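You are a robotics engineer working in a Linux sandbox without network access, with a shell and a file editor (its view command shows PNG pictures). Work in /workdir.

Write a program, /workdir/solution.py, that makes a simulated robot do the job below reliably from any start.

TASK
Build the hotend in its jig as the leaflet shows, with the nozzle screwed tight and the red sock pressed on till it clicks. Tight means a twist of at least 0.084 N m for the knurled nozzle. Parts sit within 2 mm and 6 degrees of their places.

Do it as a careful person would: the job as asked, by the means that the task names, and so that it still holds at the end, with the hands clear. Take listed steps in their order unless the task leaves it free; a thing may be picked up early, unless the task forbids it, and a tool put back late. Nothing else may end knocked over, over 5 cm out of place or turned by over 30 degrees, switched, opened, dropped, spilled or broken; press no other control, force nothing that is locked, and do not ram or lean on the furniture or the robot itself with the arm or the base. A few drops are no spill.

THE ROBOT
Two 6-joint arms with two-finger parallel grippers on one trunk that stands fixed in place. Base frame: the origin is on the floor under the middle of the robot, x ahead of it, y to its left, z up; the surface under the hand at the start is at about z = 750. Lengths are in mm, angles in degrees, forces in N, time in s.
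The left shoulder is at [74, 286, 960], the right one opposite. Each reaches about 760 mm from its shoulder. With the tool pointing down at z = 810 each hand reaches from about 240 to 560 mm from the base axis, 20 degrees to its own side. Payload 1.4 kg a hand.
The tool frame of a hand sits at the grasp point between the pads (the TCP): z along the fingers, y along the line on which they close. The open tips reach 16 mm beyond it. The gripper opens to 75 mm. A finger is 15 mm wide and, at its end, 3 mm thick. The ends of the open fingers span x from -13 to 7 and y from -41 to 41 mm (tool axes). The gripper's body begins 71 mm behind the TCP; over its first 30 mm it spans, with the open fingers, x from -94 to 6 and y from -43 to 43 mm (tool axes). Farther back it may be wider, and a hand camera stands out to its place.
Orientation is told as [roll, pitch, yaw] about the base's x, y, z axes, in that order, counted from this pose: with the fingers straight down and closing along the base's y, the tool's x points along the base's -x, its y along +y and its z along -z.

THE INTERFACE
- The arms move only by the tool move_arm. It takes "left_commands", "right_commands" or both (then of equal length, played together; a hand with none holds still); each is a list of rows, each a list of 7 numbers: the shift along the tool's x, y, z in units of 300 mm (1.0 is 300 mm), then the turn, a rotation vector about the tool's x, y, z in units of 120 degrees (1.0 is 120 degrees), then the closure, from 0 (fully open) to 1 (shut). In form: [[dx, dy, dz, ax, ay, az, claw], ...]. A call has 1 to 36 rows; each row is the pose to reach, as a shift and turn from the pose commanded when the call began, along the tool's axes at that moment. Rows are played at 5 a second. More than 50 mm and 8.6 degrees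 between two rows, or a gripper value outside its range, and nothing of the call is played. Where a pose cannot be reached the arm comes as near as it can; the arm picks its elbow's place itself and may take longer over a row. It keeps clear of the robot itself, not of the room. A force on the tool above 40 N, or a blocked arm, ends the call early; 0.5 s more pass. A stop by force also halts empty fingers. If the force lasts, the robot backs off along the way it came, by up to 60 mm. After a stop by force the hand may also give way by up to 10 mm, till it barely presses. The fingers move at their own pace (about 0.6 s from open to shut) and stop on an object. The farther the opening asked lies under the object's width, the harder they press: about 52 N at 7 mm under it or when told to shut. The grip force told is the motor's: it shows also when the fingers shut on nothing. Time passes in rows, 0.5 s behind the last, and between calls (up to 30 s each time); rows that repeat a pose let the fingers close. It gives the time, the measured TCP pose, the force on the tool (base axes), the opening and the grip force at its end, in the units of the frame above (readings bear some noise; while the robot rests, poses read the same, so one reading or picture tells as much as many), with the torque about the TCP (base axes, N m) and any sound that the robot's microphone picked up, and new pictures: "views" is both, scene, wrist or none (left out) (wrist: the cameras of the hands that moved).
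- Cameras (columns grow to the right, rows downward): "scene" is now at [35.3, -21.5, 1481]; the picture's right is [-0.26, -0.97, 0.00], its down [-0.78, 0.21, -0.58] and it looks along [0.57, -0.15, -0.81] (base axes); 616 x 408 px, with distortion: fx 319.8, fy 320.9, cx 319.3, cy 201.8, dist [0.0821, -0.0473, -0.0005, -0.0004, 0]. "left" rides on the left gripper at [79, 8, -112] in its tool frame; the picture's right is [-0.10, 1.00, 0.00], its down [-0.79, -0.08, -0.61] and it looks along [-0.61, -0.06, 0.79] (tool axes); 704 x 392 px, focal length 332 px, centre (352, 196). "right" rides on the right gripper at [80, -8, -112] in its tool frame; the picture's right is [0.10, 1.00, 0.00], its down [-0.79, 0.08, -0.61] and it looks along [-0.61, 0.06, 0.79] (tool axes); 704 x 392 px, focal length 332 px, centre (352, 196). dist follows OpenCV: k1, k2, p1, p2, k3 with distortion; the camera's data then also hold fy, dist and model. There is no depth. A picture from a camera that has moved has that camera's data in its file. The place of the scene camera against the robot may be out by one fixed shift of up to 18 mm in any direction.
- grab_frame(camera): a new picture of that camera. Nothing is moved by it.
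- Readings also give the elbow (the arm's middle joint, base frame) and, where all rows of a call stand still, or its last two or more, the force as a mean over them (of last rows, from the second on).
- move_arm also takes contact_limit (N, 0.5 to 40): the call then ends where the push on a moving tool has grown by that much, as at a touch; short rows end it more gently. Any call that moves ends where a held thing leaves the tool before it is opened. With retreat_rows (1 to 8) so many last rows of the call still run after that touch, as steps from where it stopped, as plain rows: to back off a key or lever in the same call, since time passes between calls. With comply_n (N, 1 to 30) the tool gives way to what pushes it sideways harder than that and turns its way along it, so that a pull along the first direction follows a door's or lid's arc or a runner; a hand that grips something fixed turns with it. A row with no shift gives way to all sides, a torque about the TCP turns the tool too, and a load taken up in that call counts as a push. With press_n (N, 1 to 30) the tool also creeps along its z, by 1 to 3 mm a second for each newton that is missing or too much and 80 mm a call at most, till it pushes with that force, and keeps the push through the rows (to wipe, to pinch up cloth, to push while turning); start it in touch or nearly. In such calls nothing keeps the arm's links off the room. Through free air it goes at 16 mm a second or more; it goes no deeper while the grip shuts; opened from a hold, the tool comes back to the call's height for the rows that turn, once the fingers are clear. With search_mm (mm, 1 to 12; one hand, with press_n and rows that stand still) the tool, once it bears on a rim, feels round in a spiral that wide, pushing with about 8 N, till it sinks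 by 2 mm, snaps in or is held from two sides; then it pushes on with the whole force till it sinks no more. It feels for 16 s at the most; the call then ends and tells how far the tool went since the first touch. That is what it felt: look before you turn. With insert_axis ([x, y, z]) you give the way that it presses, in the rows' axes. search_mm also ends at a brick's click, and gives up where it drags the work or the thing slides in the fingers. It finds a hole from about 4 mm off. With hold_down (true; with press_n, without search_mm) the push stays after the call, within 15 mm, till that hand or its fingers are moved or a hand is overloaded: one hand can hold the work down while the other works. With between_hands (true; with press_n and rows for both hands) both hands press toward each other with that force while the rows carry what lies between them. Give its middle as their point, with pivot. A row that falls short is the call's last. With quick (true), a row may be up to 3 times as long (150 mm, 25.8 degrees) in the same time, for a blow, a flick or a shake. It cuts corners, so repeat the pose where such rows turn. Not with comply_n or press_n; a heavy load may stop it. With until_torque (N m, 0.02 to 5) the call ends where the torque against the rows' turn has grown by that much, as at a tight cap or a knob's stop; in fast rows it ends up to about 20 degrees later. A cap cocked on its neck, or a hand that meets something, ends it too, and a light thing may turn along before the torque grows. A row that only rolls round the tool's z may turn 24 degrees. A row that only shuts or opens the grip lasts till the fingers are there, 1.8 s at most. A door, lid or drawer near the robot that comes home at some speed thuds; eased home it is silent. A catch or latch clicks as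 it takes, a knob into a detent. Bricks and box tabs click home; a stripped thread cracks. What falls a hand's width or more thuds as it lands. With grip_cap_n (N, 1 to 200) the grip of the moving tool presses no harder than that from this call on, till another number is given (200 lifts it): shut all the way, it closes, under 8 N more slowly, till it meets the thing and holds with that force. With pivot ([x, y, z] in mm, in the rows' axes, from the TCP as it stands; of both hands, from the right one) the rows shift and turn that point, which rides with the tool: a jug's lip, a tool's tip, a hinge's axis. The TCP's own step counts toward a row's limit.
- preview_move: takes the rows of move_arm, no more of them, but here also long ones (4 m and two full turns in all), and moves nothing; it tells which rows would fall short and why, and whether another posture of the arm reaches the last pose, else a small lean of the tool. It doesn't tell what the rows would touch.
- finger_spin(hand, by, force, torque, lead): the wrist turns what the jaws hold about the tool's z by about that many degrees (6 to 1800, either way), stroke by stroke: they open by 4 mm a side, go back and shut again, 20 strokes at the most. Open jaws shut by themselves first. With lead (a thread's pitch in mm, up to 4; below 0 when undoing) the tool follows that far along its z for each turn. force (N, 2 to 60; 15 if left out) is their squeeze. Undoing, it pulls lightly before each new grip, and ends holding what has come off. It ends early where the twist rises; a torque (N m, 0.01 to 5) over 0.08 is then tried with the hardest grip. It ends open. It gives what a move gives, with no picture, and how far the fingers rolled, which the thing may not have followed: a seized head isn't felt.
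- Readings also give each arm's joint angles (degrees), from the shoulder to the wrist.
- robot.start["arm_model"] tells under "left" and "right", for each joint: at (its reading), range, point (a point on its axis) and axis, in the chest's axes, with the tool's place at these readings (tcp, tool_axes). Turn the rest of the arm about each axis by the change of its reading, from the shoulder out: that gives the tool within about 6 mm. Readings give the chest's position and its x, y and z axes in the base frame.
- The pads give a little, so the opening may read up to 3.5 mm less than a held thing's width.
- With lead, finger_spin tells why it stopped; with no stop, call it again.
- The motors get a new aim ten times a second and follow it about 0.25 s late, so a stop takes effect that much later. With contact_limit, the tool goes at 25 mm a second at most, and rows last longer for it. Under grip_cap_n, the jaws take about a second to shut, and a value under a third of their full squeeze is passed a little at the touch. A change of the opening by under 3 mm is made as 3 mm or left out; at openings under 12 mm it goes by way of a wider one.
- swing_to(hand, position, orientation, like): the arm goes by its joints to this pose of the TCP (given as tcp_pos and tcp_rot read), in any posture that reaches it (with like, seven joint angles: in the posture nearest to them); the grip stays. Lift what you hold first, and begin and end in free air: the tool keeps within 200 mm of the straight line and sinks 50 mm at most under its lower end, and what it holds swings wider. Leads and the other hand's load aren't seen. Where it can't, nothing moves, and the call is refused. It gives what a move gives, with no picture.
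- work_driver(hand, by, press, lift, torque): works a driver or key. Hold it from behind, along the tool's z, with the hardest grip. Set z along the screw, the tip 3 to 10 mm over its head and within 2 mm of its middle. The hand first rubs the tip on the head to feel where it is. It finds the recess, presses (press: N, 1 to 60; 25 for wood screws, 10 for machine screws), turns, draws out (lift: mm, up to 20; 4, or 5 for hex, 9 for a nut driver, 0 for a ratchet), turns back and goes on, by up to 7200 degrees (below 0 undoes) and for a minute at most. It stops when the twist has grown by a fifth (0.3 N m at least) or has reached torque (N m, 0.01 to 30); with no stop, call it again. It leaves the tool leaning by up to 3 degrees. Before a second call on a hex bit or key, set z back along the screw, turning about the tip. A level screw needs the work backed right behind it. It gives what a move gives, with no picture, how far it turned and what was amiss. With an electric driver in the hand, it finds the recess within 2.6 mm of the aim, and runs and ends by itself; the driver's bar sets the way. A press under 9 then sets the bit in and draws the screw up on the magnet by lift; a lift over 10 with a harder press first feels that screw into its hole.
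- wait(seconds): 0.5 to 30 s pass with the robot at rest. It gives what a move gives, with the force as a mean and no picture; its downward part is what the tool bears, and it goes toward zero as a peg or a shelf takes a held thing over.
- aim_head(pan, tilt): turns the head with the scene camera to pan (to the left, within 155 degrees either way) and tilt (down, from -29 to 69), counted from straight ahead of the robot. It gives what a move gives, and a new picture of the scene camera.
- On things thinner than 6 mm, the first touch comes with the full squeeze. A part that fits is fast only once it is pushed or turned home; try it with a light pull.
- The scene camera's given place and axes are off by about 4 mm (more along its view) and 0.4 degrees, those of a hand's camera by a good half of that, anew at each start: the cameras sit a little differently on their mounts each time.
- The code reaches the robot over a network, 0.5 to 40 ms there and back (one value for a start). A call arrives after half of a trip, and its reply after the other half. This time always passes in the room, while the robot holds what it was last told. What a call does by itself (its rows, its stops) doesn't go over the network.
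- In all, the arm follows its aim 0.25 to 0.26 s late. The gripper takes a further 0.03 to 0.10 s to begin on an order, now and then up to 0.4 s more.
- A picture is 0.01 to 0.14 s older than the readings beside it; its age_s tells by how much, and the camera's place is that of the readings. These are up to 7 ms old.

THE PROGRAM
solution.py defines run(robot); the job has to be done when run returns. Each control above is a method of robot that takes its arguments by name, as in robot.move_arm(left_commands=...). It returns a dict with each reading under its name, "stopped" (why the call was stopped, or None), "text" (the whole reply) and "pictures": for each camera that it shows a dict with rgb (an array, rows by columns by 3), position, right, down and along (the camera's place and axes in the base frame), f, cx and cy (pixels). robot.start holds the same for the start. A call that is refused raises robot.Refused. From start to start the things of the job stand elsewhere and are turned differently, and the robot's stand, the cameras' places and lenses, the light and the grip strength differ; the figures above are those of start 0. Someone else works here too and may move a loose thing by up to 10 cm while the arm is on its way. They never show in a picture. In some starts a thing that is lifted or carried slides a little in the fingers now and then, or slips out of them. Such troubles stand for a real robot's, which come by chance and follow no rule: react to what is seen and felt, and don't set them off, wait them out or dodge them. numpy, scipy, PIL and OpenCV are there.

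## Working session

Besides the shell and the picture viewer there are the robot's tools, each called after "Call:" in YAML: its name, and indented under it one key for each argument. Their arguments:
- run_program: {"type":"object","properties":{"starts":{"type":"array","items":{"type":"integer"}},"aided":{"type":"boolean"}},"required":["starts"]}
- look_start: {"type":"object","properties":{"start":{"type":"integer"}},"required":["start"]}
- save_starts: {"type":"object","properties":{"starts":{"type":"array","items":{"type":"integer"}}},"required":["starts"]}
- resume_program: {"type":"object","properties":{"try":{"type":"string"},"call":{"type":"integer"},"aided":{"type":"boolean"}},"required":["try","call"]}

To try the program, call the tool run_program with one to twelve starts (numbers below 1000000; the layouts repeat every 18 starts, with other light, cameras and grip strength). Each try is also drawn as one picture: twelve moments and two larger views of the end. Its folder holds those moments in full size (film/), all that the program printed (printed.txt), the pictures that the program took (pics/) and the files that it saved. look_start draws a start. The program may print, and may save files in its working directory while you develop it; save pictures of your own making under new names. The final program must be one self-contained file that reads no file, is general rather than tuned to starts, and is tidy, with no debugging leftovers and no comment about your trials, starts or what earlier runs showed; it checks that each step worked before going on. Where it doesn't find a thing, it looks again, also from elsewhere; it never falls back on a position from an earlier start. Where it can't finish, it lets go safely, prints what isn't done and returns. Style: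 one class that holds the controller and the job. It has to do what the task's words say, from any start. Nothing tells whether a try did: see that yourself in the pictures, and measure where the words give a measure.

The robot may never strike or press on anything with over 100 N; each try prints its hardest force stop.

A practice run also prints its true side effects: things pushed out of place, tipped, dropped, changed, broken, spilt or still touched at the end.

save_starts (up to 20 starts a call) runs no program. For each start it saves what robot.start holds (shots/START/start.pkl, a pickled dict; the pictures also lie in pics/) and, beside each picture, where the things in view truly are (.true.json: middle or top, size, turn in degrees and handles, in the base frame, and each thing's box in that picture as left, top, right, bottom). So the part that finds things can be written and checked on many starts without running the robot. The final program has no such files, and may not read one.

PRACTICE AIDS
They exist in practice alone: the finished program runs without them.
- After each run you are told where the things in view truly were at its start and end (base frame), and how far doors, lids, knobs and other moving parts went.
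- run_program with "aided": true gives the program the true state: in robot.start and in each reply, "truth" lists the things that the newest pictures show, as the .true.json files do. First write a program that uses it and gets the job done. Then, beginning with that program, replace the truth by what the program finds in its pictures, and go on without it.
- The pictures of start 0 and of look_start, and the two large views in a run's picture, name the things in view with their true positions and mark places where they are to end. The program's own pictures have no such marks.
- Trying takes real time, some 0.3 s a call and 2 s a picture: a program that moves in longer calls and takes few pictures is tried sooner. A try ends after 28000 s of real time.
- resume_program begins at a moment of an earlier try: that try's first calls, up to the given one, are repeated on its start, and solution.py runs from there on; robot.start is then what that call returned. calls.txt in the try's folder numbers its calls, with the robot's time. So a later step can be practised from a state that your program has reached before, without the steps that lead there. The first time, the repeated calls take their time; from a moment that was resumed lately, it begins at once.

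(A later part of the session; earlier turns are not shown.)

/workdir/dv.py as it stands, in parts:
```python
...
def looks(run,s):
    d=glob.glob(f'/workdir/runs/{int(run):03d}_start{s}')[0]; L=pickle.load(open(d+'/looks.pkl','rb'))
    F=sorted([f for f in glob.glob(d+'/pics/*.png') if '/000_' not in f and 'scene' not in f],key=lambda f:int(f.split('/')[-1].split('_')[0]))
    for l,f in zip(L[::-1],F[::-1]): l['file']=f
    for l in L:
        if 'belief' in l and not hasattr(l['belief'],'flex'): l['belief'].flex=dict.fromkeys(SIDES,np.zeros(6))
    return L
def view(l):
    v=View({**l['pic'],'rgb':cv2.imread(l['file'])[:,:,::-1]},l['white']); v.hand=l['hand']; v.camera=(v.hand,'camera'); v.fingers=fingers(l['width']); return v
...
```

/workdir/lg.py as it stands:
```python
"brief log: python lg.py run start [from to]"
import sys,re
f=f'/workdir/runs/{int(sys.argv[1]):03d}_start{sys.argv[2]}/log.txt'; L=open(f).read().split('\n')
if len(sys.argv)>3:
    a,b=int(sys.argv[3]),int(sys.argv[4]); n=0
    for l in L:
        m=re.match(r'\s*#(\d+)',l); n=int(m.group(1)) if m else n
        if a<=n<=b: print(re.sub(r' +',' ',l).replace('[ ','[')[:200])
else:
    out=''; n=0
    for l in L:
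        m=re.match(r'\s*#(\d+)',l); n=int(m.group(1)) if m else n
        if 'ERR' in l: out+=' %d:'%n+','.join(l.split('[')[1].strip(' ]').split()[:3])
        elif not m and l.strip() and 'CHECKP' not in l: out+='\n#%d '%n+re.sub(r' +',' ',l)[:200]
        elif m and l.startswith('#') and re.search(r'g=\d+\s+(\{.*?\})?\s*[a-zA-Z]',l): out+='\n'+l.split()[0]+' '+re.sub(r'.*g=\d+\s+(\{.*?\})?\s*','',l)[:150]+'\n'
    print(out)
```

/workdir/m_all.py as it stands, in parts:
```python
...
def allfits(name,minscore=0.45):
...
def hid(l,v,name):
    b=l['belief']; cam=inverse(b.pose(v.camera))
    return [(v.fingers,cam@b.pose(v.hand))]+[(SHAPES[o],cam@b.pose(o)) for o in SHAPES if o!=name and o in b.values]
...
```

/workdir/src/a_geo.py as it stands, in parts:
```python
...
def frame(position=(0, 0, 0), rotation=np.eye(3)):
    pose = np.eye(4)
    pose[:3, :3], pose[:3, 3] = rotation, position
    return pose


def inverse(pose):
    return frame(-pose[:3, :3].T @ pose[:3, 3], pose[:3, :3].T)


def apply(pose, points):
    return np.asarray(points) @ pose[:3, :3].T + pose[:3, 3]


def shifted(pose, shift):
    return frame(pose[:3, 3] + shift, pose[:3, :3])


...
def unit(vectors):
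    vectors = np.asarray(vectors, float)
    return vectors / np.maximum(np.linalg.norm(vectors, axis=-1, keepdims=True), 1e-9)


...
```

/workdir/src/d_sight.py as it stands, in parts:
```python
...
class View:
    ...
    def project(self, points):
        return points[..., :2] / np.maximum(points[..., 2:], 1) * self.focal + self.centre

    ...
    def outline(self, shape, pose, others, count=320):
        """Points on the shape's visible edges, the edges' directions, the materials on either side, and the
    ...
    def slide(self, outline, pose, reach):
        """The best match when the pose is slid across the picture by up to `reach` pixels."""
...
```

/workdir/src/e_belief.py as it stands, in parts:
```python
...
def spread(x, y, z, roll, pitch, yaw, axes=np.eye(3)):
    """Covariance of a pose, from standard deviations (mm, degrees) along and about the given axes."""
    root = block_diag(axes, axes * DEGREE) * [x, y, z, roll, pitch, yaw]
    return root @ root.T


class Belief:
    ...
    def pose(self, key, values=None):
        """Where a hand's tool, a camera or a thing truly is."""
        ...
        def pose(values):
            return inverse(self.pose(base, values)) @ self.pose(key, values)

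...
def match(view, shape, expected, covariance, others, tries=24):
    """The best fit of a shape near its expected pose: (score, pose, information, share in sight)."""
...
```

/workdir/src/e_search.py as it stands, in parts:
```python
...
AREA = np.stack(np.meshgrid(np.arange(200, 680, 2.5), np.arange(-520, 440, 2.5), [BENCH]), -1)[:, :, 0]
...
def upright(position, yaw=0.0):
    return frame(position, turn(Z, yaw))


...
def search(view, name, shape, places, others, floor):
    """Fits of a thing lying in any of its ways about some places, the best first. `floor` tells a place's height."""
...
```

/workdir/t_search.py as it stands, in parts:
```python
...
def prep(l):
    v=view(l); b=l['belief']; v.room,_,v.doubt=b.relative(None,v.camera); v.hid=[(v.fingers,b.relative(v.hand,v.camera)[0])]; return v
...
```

View /workdir/v/a.png

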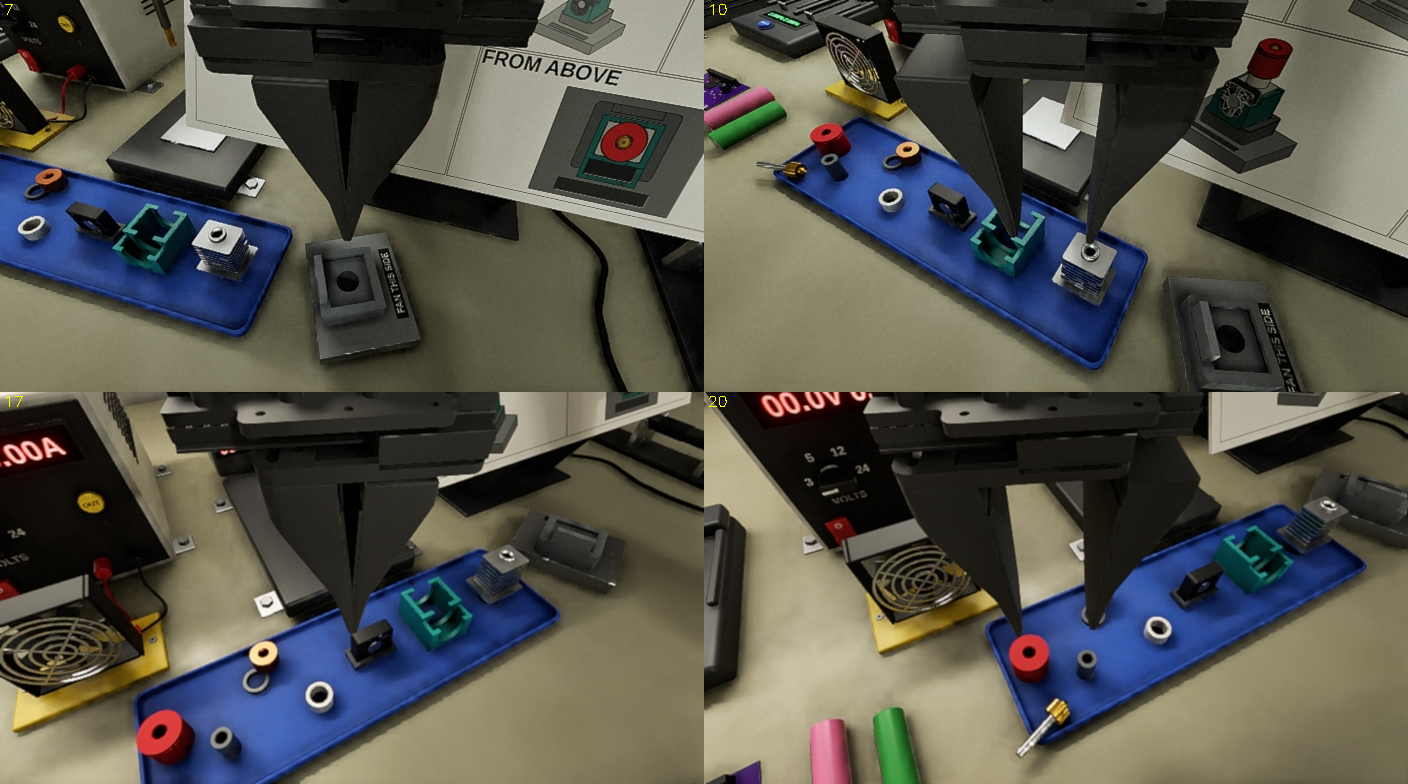

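```bash
cd /workdir && ls runs/026_start0 runs/023_start0 | head -30; cat runs/026_start0/solution.py 2>/dev/null; python3 lg.py 26 0 478 500 | cut -c1-220 | head -50; cat m_all.py | head -30
```

```text
runs/023_start0:
calls.txt
cp_near.pkl
film
film.png
log.txt
looks.pkl
pics
printed.txt
solution.py

runs/026_start0:
calls.txt
cp_near.pkl
film
film.png
log.txt
looks.pkl
pics
printed.txt
solution.py
import sys; sys.path.insert(0,'/workdir')
from devjob import *
def run(robot):
    j=Dev.from_look(robot,'024_start0','near',428); j.aim['right']=j.belief.joints['right']+np.radians([-0.26, 0.72, 0.62, -0.27, 0.12, 1.2])
    def main():
        h='right'; name='nozzle'
        def at(yaw,up=0): return hand_pose(apply(j.belief.pose(name),[0,0,34.5+up]),yaw,0)@frame([1,0,3.5-16])
        def go(y0,y1,press=0,step=6,**kw):
            aims=j.aims_along(h,[at(y) for y in np.linspace(y0,y1,int(abs(y1-y0)/step)+2)[1:]])
            P=apply(inverse(j.belief.values[h,'stand']),apply(j.belief.pose(name),[0,0,34.5]))
            aims=[a+give(h,a,P,-Z*press) for a in aims]
            j.play(h,aims+aims[-1:],**kw)
            j.say('    off',d6(offset(j.belief.pose(h),at(y1))),'lag',np.degrees(j.aim[h]-j.belief.joints[h]).round(2).tolist(),'tq',j.reply[h+'_torque'])
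        def tell():
            j.look(h); j.say('TRUTH',j.truth[name]['centre'],j.truth[name]['yaw'],j.truth[name]['tilt'],j.truth['jig']['yaw'],j.truth['cooler']['yaw'],j.truth['cooler']['centre'],j.truth['jig']['centre'])
        y=-50
        for rep in range(2):
            j.relax(h); j.grip(h,22); j.line(h,at(y,3)); go(y,20); j.say('empty'); go(20,70); go(70,50); go(50,70); j.line(h,at(70)); tell(); j.grip(h,0,grip_cap_n=200); y=70
            for k in range(8):
                go(y,y-20,2,3); y-=20; tell()
        j.line(h,at(y,8)); tell()
    j.guard(main)
#479 t=765 move_ r [521.1 -348.4 850.6] ypr=[-88.5 -0.3 0.4] F=[7 -1 2] w=12.0 g=52 
 off [0.2 -0.7 -0.6 -0.3 -0.5 1.5] lag [-0.29, -0.05, 0.37, 0.31, 0.63, 1.89] tq [0.06, -0.02, 0.25]
TRUTH [525.0, -347.0, 824.0] 100.0 1 -84.0 -85.0 [525.0, -347.0, 790.0] [517.0, -348.0, 772.0]
#481 t=766 move_ r [521.2 -348.3 857.9] ypr=[-90.8 -0. -0.1] F=[-4 2 -4] w=12.0 g=52 
TRUTH [525.0, -347.0, 831.0] 98.0 1 -85.0 -87.0 [525.0, -347.0, 797.0] [516.0, -348.0, 772.0]

from bun import *
import os,re
def allfits(name,minscore=0.45):
    out=[]
    for d in sorted(glob.glob('runs/0*_start*/looks.pkl')):
        r,s=re.match(r'runs/(\d+)_start(\d+)',d).groups()
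        if int(r)<9: continue
        try: L=looks(r,s)
        except Exception as e: continue
        for l in L:
            for n,sc,T in l['fits']:
                if n==name and sc>minscore and 'file' in l: out.append((int(r),int(s),l,sc,T))
    return out
def hid(l,v,name):
    b=l['belief']; cam=inverse(b.pose(v.camera))
    return [(v.fingers,cam@b.pose(v.hand))]+[(SHAPES[o],cam@b.pose(o)) for o in SHAPES if o!=name and o in b.values]
if __name__=='__main__':
    F=[f for f in allfits('jig') if f[2]['belief'].parents.get('cooler') is None and f[4][2,3]<230]
    F=sorted(F,key=lambda f:f[4][2,3])[:6]
    ims=[]
    for r,s,l,sc,T in F:
        v=view(l); ims.append(cv2.resize(draw(v,[(SHAPES['jig'],T)],3,gamma=.6,others=hid(l,v,'jig')),(520,420)))
    cv2.imwrite('v/a.png',np.vstack([np.hstack(ims[:3]),np.hstack(ims[3:6])]))
```

```bash
cd /workdir && cat runs/022_start0/solution.py; cat runs/024_start0/solution.py | tail -22; python3 lg.py 24 0 400 430 | cut -c1-200 | head -60; cat runs/019_start0/solution.py
```

```text
import sys; sys.path.insert(0,'/workdir')
from devjob import *
def run(robot):
    j=Dev.restore(robot,'/workdir/runs/021_start0/cp_spin.pkl')
    def main():
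        h='right'; name='nozzle'
        def at(yaw,up=0): return hand_pose(apply(j.belief.pose(name),[0,0,34.5+up]),yaw,0)@frame([1,0,3.5-16])
        j.say([(y,int(leeway(j.belief.joints_for(h,at(y))))) for y in range(-150,151,15)])
        def go(y0,y1,press=0,**kw):
            aims=j.aims_along(h,[at(y) for y in np.linspace(y0,y1,int(abs(y1-y0)/6)+2)[1:]])
            P=apply(inverse(j.belief.values[h,'stand']),apply(j.belief.pose(name),[0,0,34.5]))
            aims=[a+give(h,a,P,-Z*press) for a in aims]
            j.play(h,aims+aims[-1:],**kw)
            j.say('    off',d6(offset(j.belief.pose(h),at(y1))),'lag',np.degrees(j.aim[h]-j.belief.joints[h]).round(2).tolist(),'tq',j.reply[h+'_torque'])
        y=-10
        for k in range(16):
            go(y,70); j.line(h,at(70)); j.grip(h,0,grip_cap_n=15)
            go(70,-100,2,until_torque=0.1); y=np.degrees(np.arctan2(-j.belief.pose(h)[1,0],-j.belief.pose(h)[0,0])); stop=j.reply['stopped']
            j.relax(h); j.grip(h,22)
            j.belief.loosen(name,spread(.1,.1,1,.1,.1,.1)); j.watch(h,name,'core','jig'); j.err(name); j.say('TRUTH',j.truth[name]['centre'],j.truth[name]['yaw'],j.truth[name]['tilt'],j.truth['jig']['yaw'],j.truth['cooler']['yaw'],j.truth['cooler']['centre'])
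            j.checkpoint(f'stroke{k}',y=y)
            if stop and j.height(name)<1.5: break
    j.guard(main)
import sys; sys.path.insert(0,'/workdir')
from devjob import *
def run(robot):
    j=Dev.from_look(robot,'023_start0','near',398); j.aim['right']=j.belief.joints['right']+np.radians([0.25, 0.5, 1.34, 0.32, 0.14, 1.78])
    def main():
        h='right'; name='nozzle'
        def at(yaw,up=0): return hand_pose(apply(j.belief.pose(name),[0,0,34.5+up]),yaw,0)@frame([1,0,3.5-16])
        def go(y0,y1,press=0,step=6,**kw):
            aims=j.aims_along(h,[at(y) for y in np.linspace(y0,y1,int(abs(y1-y0)/step)+2)[1:]])
            P=apply(inverse(j.belief.values[h,'stand']),apply(j.belief.pose(name),[0,0,34.5]))
            aims=[a+give(h,a,P,-Z*press) for a in aims]
            j.play(h,aims+aims[-1:],**kw)
            j.say('    off',d6(offset(j.belief.pose(h),at(y1))),'lag',np.degrees(j.aim[h]-j.belief.joints[h]).round(2).tolist(),'tq',j.reply[h+'_torque'])
        def tell():
            j.look(h); j.say('TRUTH',j.truth[name]['centre'],j.truth[name]['yaw'],j.truth[name]['tilt'],j.truth['jig']['yaw'],j.truth['cooler']['yaw'],j.truth['cooler']['centre'],j.truth['jig']['centre'])
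        j.relax(h); j.grip(h,22); go(-118,70); j.line(h,at(70)); tell(); j.grip(h,0,grip_cap_n=200)
        y=70
        for k in range(12):
            go(y,y-10,5,2); y-=10; tell()
    j.guard(main)
#400 t=661 move_ r [521.6 -349.6 849.8] ypr=[-118.1 -0.5 0.4] F=[3 -1 0] w=22.0 g=0 
#401 t=669 move_ r [519.9 -348. 849.8] ypr=[70.1 -0.3 0.4] F=[6 0 1] w=22.0 g=0 
 off [-1.1 1.7 -1.3 0.4 0.3 0.1] lag [0.21, -1.01, 0.44, -0.52, 0.14, -0.37] tq [-0.02, 0.02, -0.07]
#402 t=670 move_ r [520.4 -348.7 850.6] ypr=[70.2 0.2 -0. ] F=[5 0 1] w=22.0 g=0 
TRUTH [525.0, -347.0, 824.0] 178.0 0 -83.0 -84.0 [525.0, -347.0, 790.0] [517.0, -348.0, 772.0]
#404 t=671 move_ r [520.7 -348.8 850.6] ypr=[70.3 0.2 -0. ] F=[6 0 0] w=12.0 g=52 {'grip_cap_n': 200} 
#405 t=673 move_ r [522.2 -348.6 848.7] ypr=[61.2 -0. 0.3] F=[3 0 4] w=12.0 g=52 
 off [1.3 0.7 -2.3 0. 0.3 1.2] lag [-0.33, 1.54, 0.91, -0.6, -1.17, 1.49] tq [-0.08, 0.02, 0.18]
TRUTH [525.0, -347.0, 824.0] 176.0 0 -83.0 -84.0 [525.0, -347.0, 790.0] [517.0, -348.0, 772.0]
#407 t=675 move_ r [521.6 -349.5 848.6] ypr=[51.5 0.3 -0.2] F=[-7 0 3] w=12.0 g=52 
 off [1.3 0.1 -2.6 -0.3 0. 1.5] lag [-0.47, 1.98, -0.01, -0.07, -0.73, 1.72] tq [-0.03, 0.01, 0.21]
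TRUTH [525.0, -347.0, 824.0] 172.0 0 -83.0 -84.0 [525.0, -347.0, 790.0] [517.0, -348.0, 772.0]
#409 t=677 move_ r [521.9 -349.5 847.7] ypr=[41.4 0.1 -0.1] F=[-4 1 5] w=12.0 g=52 
 off [1.4 -0.3 -3.5 -0.2 0. 1.4] lag [-0.39, 2.69, 0.08, -0.23, -1.34, 1.68] tq [-0.08, 0.01, 0.18]
TRUTH [525.0, -347.0, 824.0] 170.0 0 -83.0 -84.0 [525.0, -347.0, 790.0] [517.0, -348.0, 772.0]
#411 t=679 move_ r [522.1 -349.9 847. ] ypr=[31.5 0.1 0. ] F=[-6 0 6] w=12.0 g=52 
 off [1.6 -0.8 -4.1 -0. 0.1 1.5] lag [-0.32, 3.21, 0.44, -0.56, -1.74, 1.83] tq [-0.08, 0.05, 0.18]
TRUTH [525.0, -347.0, 824.0] 168.0 0 -83.0 -84.0 [525.0, -347.0, 790.0] [517.0, -348.0, 772.0]
#413 t=681 move_ r [521.9 -350.2 848. ] ypr=[21.4 0.2 -0.5] F=[2 0 4] w=12.0 g=52 
 off [1.6 -0.8 -3.2 -0.4 -0. 1.4] lag [-0.43, 1.73, 0.32, -0.46, -0.4, 1.66] tq [0.08, 0.13, 0.26]
TRUTH [525.0, -347.0, 824.0] 166.0 0 -83.0 -84.0 [525.0, -347.0, 790.0] [517.0, -348.0, 772.0]
#415 t=684 move_ r [521.1 -350.3 847.6] ypr=[11. -0.2 0. ] F=[-8 0 2] w=12.0 g=52 
 off [1. -1.4 -3.6 0.1 -0.2 1. ] lag [-0.18, 2.15, -0.52, -0.01, -0.41, 1.5] tq [-0.04, 0.06, 0.17]
TRUTH [525.0, -347.0, 824.0] 164.0 0 -83.0 -84.0 [525.0, -347.0, 790.0] [517.0, -348.0, 772.0]
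#417 t=686 move_ r [522.1 -350.4 847. ] ypr=[0.9 -0.1 -0.3] F=[2 0 7] w=12.0 g=52 
 off [1.7 -1.6 -4.1 -0.3 -0. 0.9] lag [-0.28, 2.8, 0.62, -0.75, 0.07, 1.31] tq [0.16, 0.14, 0.12]
TRUTH [525.0, -347.0, 824.0] 157.0 0 -83.0 -84.0 [525.0, -347.0, 790.0] [517.0, -348.0, 772.0]
#419 t=688 move_ r [521.3 -350. 848.4] ypr=[-9.4 -0.3 -0.2] F=[3 -2 3] w=12.0 g=52 
 off [1.3 -1.5 -2.8 -0.3 -0.3 0.6] lag [-0.25, 0.7, 0.65, 0.01, -0.37, 1.02] tq [-0.01, 0.01, 0.1]
TRUTH [525.0, -347.0, 824.0] 147.0 0 -83.0 -84.0 [525.0, -347.0, 790.0] [517.0, -348.0, 772.0]
#421 t=690 move_ r [522. -349.9 848.5] ypr=[-19.3 -0.6 -0.1] F=[10 -2 6] w=12.0 g=52 
 off [1.7 -1.5 -2.6 -0.3 -0.5 0.7] lag [-0.27, 0.91, 0.3, -0.28, -0.23, 1.1] tq [0.06, 0.1, 0.16]
TRUTH [525.0, -347.0, 824.0] 137.0 1 -83.0 -84.0 [525.0, -347.0, 790.0] [517.0, -348.0, 772.0]
#423 t=692 move_ r [521.8 -350.3 848.2] ypr=[-29.2 -0.5 -0. ] F=[7 -1 6] w=12.0 g=52 
 off [1.4 -1.9 -2.9 -0.3 -0.4 0.8] lag [-0.21, 0.71, 0.62, -0.43, -0.01, 1.26] tq [0.04, -0.04, 0.14]
TRUTH [525.0, -347.0, 824.0] 127.0 1 -83.0 -84.0 [525.0, -347.0, 790.0] [517.0, -348.0, 772.0]
#425 t=694 move_ r [521.8 -350. 848.3] ypr=[-39.1 -0.3 -0. ] F=[6 -1 5] w=12.0 g=52 
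 off [1.2 -1.8 -2.8 -0.2 -0.2 0.9] lag [-0.21, 0.33, 1.34, -0.85, 0.19, 1.34] tq [0.02, -0.07, 0.14]
TRUTH [525.0, -347.0, 824.0] 117.0 1 -83.0 -84.0 [525.0, -347.0, 790.0] [517.0, -348.0, 772.0]
#427 t=697 move_ r [521.2 -349.8 848.2] ypr=[-49.2 -0.5 -0.1] F=[3 0 3] w=12.0 g=52 
 off [0.8 -1.9 -3. -0.4 -0.3 0.8] lag [-0.26, 0.72, 0.62, -0.27, 0.12, 1.2] tq [0.05, -0.1, 0.15]
TRUTH [525.0, -347.0, 824.0] 108.0 1 -83.0 -84.0 [525.0, -347.0, 790.0] [517.0, -348.0, 772.0]

import sys; sys.path.insert(0,'/workdir')
from devjob import *
def run(robot):
    j=Dev(robot)
    def main():
        j.seed_all(); done=['jig']
        for name in ('cooler','shroud','fan','ring','core','nozzle'):
            j.checkpoint(name)
            hand,grasp,take,put,stage=j.plan(name); j.say('PLAN',name,hand,np.array(j.total),grasp.width,grasp.gap,stage is not None)
            if stage is not None: break
            j.pick(name,hand,grasp,take)
            j.insert(name,hand,put,PARTS[name].short)
            j.checkpoint(name+'_in',hand=hand,grasp=grasp,put=put)
            j.release(name,hand,grasp.width+10); j.watch(hand,name,'jig'); j.err(name); done.append(name); j.say('TRUTH',j.truth[name]['centre'],j.truth[name]['foot_top_z'])
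            if name in('cooler','fan','core','nozzle'): j.orbit('right',apply(j.belief.pose('jig'),[0,5,50]),list(done),160,((-75,-20),(-30,-55),(0,-10),(35,-45),(90,-10)))
        j.checkpoint('end')
    j.guard(main)
```

```bash
cd /workdir && for r in 22 23 25 26; do echo "== $r"; head -3 runs/0${r}_start0/solution.py | tail -1 >/dev/null; sed -n 4p runs/0${r}_start0/solution.py | cut -c1-90; python3 - <<E
import re
out=[];tq=None;y=None;g=None
for l in open('runs/0${r}_start0/log.txt'):
    m=re.search(r'ypr=\[\s*(\S+)',l)
    if m: y=float(m.group(1)); g=re.search(r'g=(\d+)',l).group(1); n=l.split()[0]
    m=re.search(r'tq \[.*, (\S+)\]',l)
    if m: tq=m.group(1)
    if l.startswith('TRUTH'):
        p=l.replace(',','').replace('[','').replace(']','').split(); out.append(f'{n}:y{y:.0f} g{g} t{tq} n{p[4][:-2]} z{p[3][:-2]}')
print(' | '.join(out))
E
done; tail -5 runs/026_start0/printed.txt; grep -il "crack" runs/02*/log.txt
```

```text
== 22
    j=Dev.restore(robot,'/workdir/runs/021_start0/cp_spin.pkl')
#293:y-100 g0 t0.06 n56 z829 | #300:y-100 g0 t0.08 n-114 z829 | #307:y-100 g0 t0.06 n77 z828 | #314:y-100 g0 t0.04 n-91 z828 | #321:y-100 g0 t0.07 n100 z827 | #328:y-100 g0 t0.06 n-70 z827 | #335:y-100 g0 t0.04 n123 z826 | #342:y-100 g0 t0.05 n-46 z826 | #349:y-100 g0 t0.08 n147 z826 | #356:y-100 g0 t0.06 n-23 z825 | #363:y-100 g0 t0.02 n168 z825 | #370:y-100 g0 t0.06 n-2 z824 | #377:y-99 g0 t0.09 n-134 z824 | #384:y-99 g0 t0.12 n-145 z824 | #391:y-100 g0 t0.07 n-149 z824 | #398:y-99 g0 t0.12 n-161 z827
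== 23
    j=Dev.restore(robot,'/workdir/runs/022_start0/cp_stroke11.pkl')
#375:y-20 g52 t0.07 n-90 z824 | #377:y-80 g52 t0.09 n-150 z824 | #379:y-83 g52 t0.12 n-153 z824 | #381:y-87 g52 t0.15 n-156 z824 | #383:y-91 g52 t0.18 n-159 z824 | #385:y-95 g52 t0.14 n-163 z824 | #387:y-98 g52 t0.16 n-166 z824 | #389:y-102 g52 t0.15 n-169 z824 | #391:y-106 g52 t0.18 n-173 z824 | #393:y-110 g52 t0.21 n-176 z824 | #395:y-114 g52 t0.2 n-179 z824 | #397:y-118 g52 t0.2 n178 z824
== 25
    j=Dev.from_look(robot,'024_start0','near',414); j.aim['right']=j.belief.joints['right'
#415:y11 g52 t0.19 n164 z824 | #417:y1 g52 t0.14 n160 z824 | #419:y-9 g52 t0.13 n149 z824 | #421:y-19 g52 t0.13 n140 z824
== 26
    j=Dev.from_look(robot,'024_start0','near',428); j.aim['right']=j.belief.joints['right'
#436:y70 g0 t-0.02 n108 z824 | #439:y52 g52 t0.23 n107 z824 | #441:y32 g52 t0.29 n106 z824 | #443:y12 g52 t0.28 n106 z824 | #445:y-9 g52 t0.28 n105 z824 | #447:y-29 g52 t0.21 n105 z824 | #449:y-49 g52 t0.14 n105 z824 | #451:y-69 g52 t0.2 n104 z824 | #453:y-89 g52 t0.26 n104 z824 | #462:y70 g0 t-0.05 n104 z824 | #465:y52 g52 t0.27 n103 z824 | #467:y32 g52 t0.28 n103 z824 | #469:y11 g52 t0.26 n102 z824 | #471:y-9 g52 t0.22 n102 z824 | #473:y-29 g52 t0.21 n102 z824 | #475:y-49 g52 t0.19 n101 z824 | #477:y-68 g52 t0.21 n101 z824 | #479:y-88 g52 t0.25 n100 z824 | #481:y-91 g52 t0.25 n98 z831
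calls 482 looks 19 real 291 cpu 6
```

```bash
cd /workdir && export OPENBLAS_NUM_THREADS=1; cat > t_sc.py <<'E'
from m_all import *
rng=np.random.default_rng(1)
def sc(v,sh,E,C,H):
    met,seen,ev,share=match(v,sh,E,C,H,12); o=v.outline(sh,seen,H)
    if not met or len(o[0])<20: return None
    return met,v.slide(o,seen,1)[0],share
for name in sys.argv[1:]:
    F=allfits(name,0.0); F=[F[i] for i in rng.permutation(len(F))[:45]]; A=[];B=[]
    for r,s,l,s0,T in F:
        v=view(l); H=hid(l,v,name); C=spread(1.5,1.5,2,1.5,1.5,1.5)
        a=sc(v,SHAPES[name],T,C,H)
        d=rng.normal(size=3)*[1,1,0]; d=unit(d)*rng.uniform(20,50); R=inverse(l['belief'].pose(v.camera))[:3,:3]
        b=sc(v,SHAPES[name],shifted(T,R@d),spread(4,4,4,3,3,3),H)
        if a: A.append(a)
        if b: B.append(b)
    A,B=np.array(A),np.array(B); q=lambda x,p:np.round(np.percentile(x,p),2)
    print(name,len(A),'met',q(A[:,0],[3,15,50]),q(B[:,0],[50,90,100]),'comb',q(A[:,:2].mean(1),[3,15,50]),q(B[:,:2].mean(1),[50,90,100]),'share',q(A[:,2],[3,50]),flush=True)
E
(python3 t_sc.py jig tray cooler shroud > v/o1.txt &  python3 t_sc.py fan ring core nozzle sock > v/o2.txt; wait); cat v/o1.txt v/o2.txt
```

```text
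jig 45 met [0.59 0.64 0.71] [0.29 0.48 0.54] comb [0.82 0.9  0.97] [0.48 0.69 0.84] share [0.33 0.68]
tray 44 met [0.41 0.48 0.53] [0.26 0.39 0.45] comb [0.78 0.85 0.9 ] [0.5  0.72 0.81] share [0.27 0.76]
cooler 45 met [0.25 0.63 0.79] [0.25 0.49 0.73] comb [0.45 0.79 1.07] [0.52 0.74 1.05] share [0.31 0.93]
shroud 45 met [0.57 0.63 0.68] [0.23 0.33 0.46] comb [0.83 0.89 0.94] [0.29 0.45 0.59] share [0.48 0.84]
fan 45 met [0.53 0.61 0.73] [0.31 0.52 0.7 ] comb [0.73 0.81 0.88] [0.39 0.63 0.86] share [0.55 0.83]
ring 38 met [0.57 0.67 0.76] [0.29 0.55 0.71] comb [0.79 0.88 1.05] [0.3  0.62 1.01] share [0.36 1.  ]
core 45 met [0.62 0.68 0.75] [0.24 0.39 0.78] comb [0.85 0.88 0.95] [0.24 0.42 1.  ] share [0.54 0.66]
nozzle 44 met [0.42 0.51 0.63] [0.24 0.41 0.58] comb [0.66 0.71 0.8 ] [0.25 0.44 0.67] share [0.65 0.78]
sock 40 met [0.45 0.62 0.76] [0.29 0.47 0.6 ] comb [0.58 0.86 1.  ] [0.32 0.52 0.85] share [0.7  0.96]
```

```bash
cd /workdir && export OPENBLAS_NUM_THREADS=1; cat > t_cp.py <<'E'
from t_search import *
def prop(v,colour,H,allowed,radius=17,z=20):
    colour=colour.copy()
    for shape,pose in H:
        for t in v.project(apply(pose,shape.triangles[shape.materials!=BLUE])): cv2.fillConvexPoly(colour,np.int32(t),0)
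    places=AREA+Z*z; seen=apply(v.room,places)
    flat=cv2.remap(colour,np.float32(v.project(seen)),None,cv2.INTER_LINEAR)
    inner,outer=(cv2.GaussianBlur(flat,(0,0),s*radius/2.5) for s in (0.55,1.6))
    st=(inner-0.8*outer)*allowed*(np.linalg.norm(seen,axis=2)<280+8*radius); F=[]
    while len(F)<8:
        F.append((st.max(),places.reshape(-1,3)[st.argmax()])); st[np.linalg.norm(places-F[-1][1],axis=2)<1.3*radius+4]=0
    return F
res={}
for d in sorted(glob.glob('runs/00[78]_start*')):
    r,s=d[5:8],d.split('start')[1]; L=looks(r,s); t=L[-1]['truth']
    for k in (0,1,2,3):
        if 2+k>=len(L): continue
        l=L[2+k]; v=prep(l); b=l['belief']
        if 'tray' not in b.values: continue
        tr=b.pose('tray'); T=tr@inverse(upright([*t['tray']['centre'][:2],750],t['tray']['yaw'])); c=apply(T,t['cooler']['centre']); u=v.project(apply(v.room,c))
        if not((u>15)&(u<v.size-15)).all() or np.linalg.norm(apply(v.room,c))>400: continue
        o=v.outline(SHAPES['cooler'],v.room@frame(c-Z*24),v.hid)
        if o[3]<.7: continue
        allowed=np.interp(AREA[...,0]-tr[0,3],[50,85,90],[1,.5,0]); M=v.maps[:,PAD:-PAD,PAD:-PAD]
        e=np.hypot(M[0],M[1]); sm=cv2.GaussianBlur(v.tones.mean(2),(0,0),.6); hp=np.abs(sm-cv2.GaussianBlur(sm,(0,0),2)); hp=hp/(hp+15)
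        grey=np.maximum(M[2+METAL],M[2+WHITE]); H=v.hid+[(SHAPES['tray'],v.room@tr)]
        for key,m in (('metal',np.sqrt(M[2+METAL])),('edge',e),('edge2',e*e),('hp',hp),('e*m',e*np.sqrt(M[2+METAL])),('e*noteal',e*(1-M[2+TEAL])),('e+m',(e+np.sqrt(M[2+METAL]))/2)):
            F=prop(v,np.float32(m),H,allowed); D=[np.linalg.norm(v.project(apply(v.room,p))-u)*apply(v.room,c)[2]/332 for _,p in F]; i=[j for j,x in enumerate(D) if x<16]
            res.setdefault(key,[]).append(str(i[0]) if i else '-')
for k,x in res.items(): print(f'{k:9}',''.join(x))
E
python3 t_cp.py
```

```text
metal     1-0500-4-----7--0----4-7--05--6--------
edge      0--1-24-----5---42-0---7004041-1030-40-
edge2     3-62-24----71---47-0----00-04171040-50-
hp        3-62512----20---34-0-3--012041-0044-607
e*m       0-10-0010-62-55-012010224210630011053-2
e*noteal  -7--------------7--3----21-2-1-3017-42-
e+m       0-00-003---3-4--0100101016005311152-7-5
```

```bash
cd /workdir && export OPENBLAS_NUM_THREADS=1; cat > t_cp2.py <<'E'
from t_search import *
ims=[]
for r,s,k in((7,1,1),(7,2,1),(7,4,0),(7,5,1),(7,7,1),(8,11,1),(8,14,0),(8,17,1)):
    L=looks(r,s); l=L[2+k]; v=prep(l); t=L[-1]['truth']; b=l['belief']; tr=b.pose('tray'); T=tr@inverse(upright([*t['tray']['centre'][:2],750],t['tray']['yaw']))
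    c=v.project(apply(v.room@T,t['cooler']['centre'])).astype(int); x,y=np.clip(c-[60,60],0,v.size-121); M=v.maps[:,PAD:-PAD,PAD:-PAD]
    cut=lambda m:(m[y:y+120,x:x+120,None]*np.ones(3)*255)[::-1,::-1]
    e=np.hypot(M[0],M[1])
    ims.append(cv2.resize(np.vstack([v.rgb[y:y+120,x:x+120,::-1][::-1,::-1],cut(np.sqrt(M[2+METAL])),cut(e),cut(e*np.sqrt(M[2+METAL]))]).astype(np.uint8),None,fx=1.5,fy=1.5,interpolation=cv2.INTER_CUBIC))
cv2.imwrite('v/a.png',np.hstack(ims))
E
python3 t_cp2.py
```

```text
Traceback (most recent call last):
  File "/workdir/t_cp2.py", line 4, in <module>
    L=looks(r,s); l=L[2+k]; v=prep(l); t=L[-1]['truth']; b=l['belief']; tr=b.pose('tray'); T=tr@inverse(upright([*t['tray']['centre'][:2],750],t['tray']['yaw']))
                                                                           ~~~~~~^^^^^^^^
  File "/workdir/src/e_belief.py", line 69, in pose
    return self.pose(self.parents[key], values) @ values[key]
                     ~~~~~~~~~~~~^^^^^
KeyError: 'tray'
```

View /workdir/v/a.png

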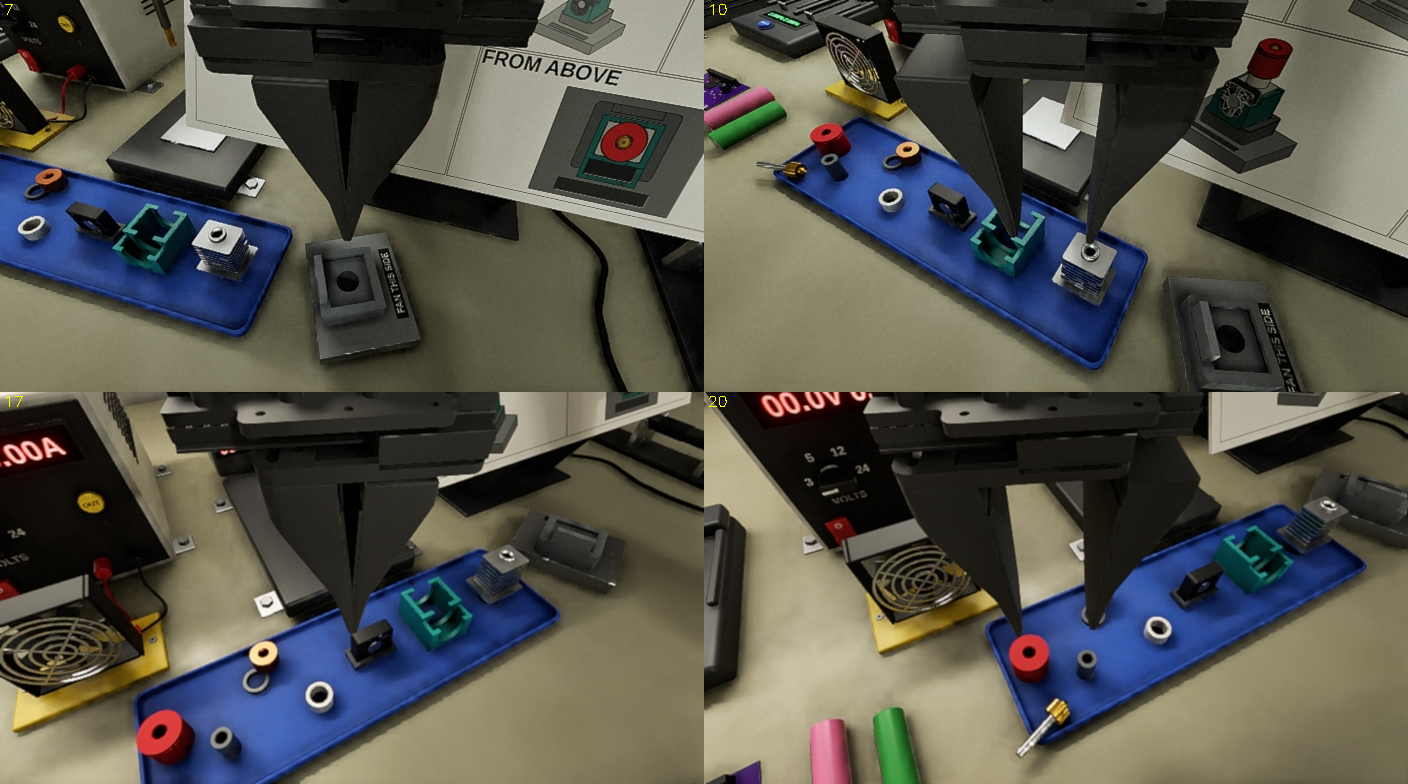

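```bash
cd /workdir && export OPENBLAS_NUM_THREADS=1; sed -i 's/(7,4,0)/(7,4,1)/; s/(8,14,0)/(8,14,1)/' t_cp2.py; python3 t_cp2.py
```

```text
(no output)
```

View /workdir/v/a.png

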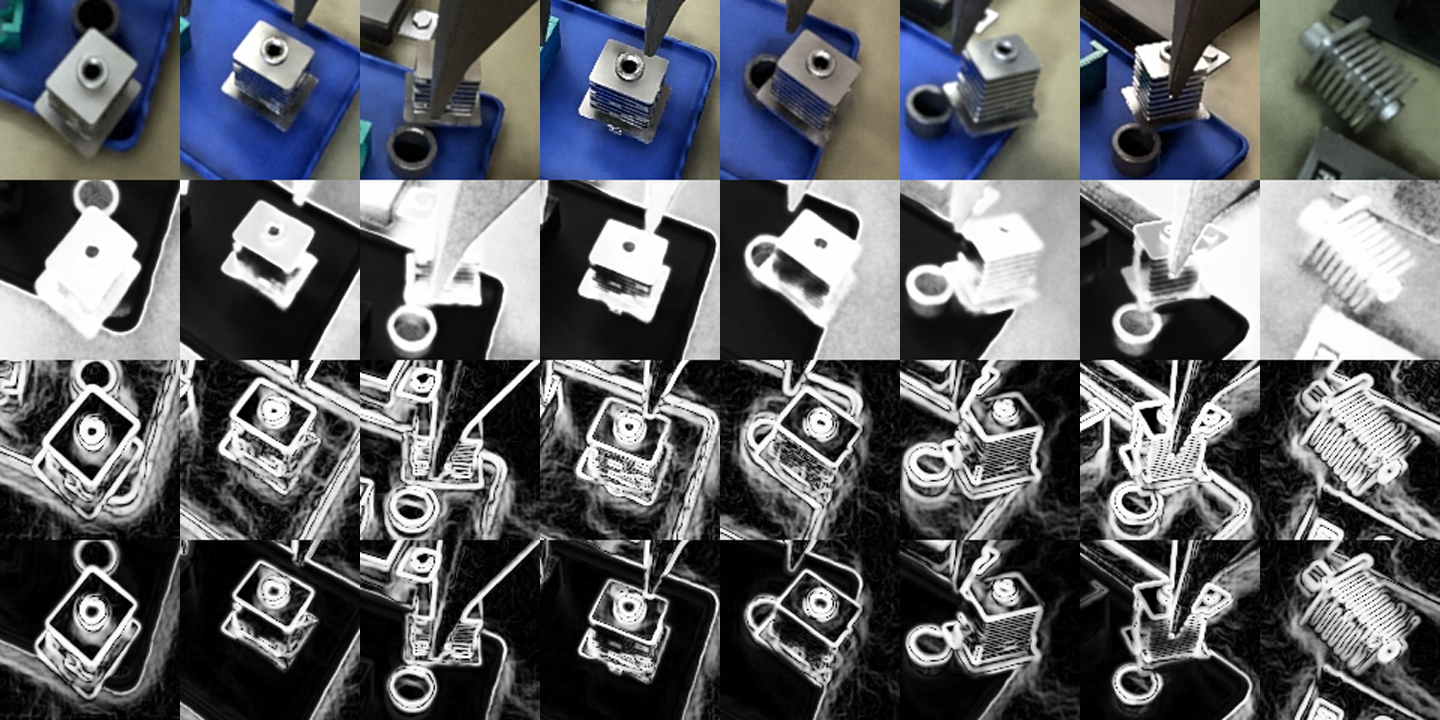

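```bash
cd /workdir && export OPENBLAS_NUM_THREADS=1; sed -i "s/H=v.hid+\[(SHAPES\['tray'\],v.room@tr)\]/H=v.hid/; s/z=20/z=28/" t_cp.py; python3 t_cp.py
```

```text
metal     1-160--2-----34-05---4----05-----------
edge      2--3-0--0----7--53-0----005041-2070461-
edge2     4--4-06-0----7--5--0----00-032-3070-707
hp        2-63-0371--3-15-51-071--014061-1051--0-
e*m       0-2001103--2-01-0120-0414200-00122011-3
e*noteal  -7---1--0----------3----22-3-2-4024-43-
e+m       0-2010201--5-11-0210-0501600-0121602446
```

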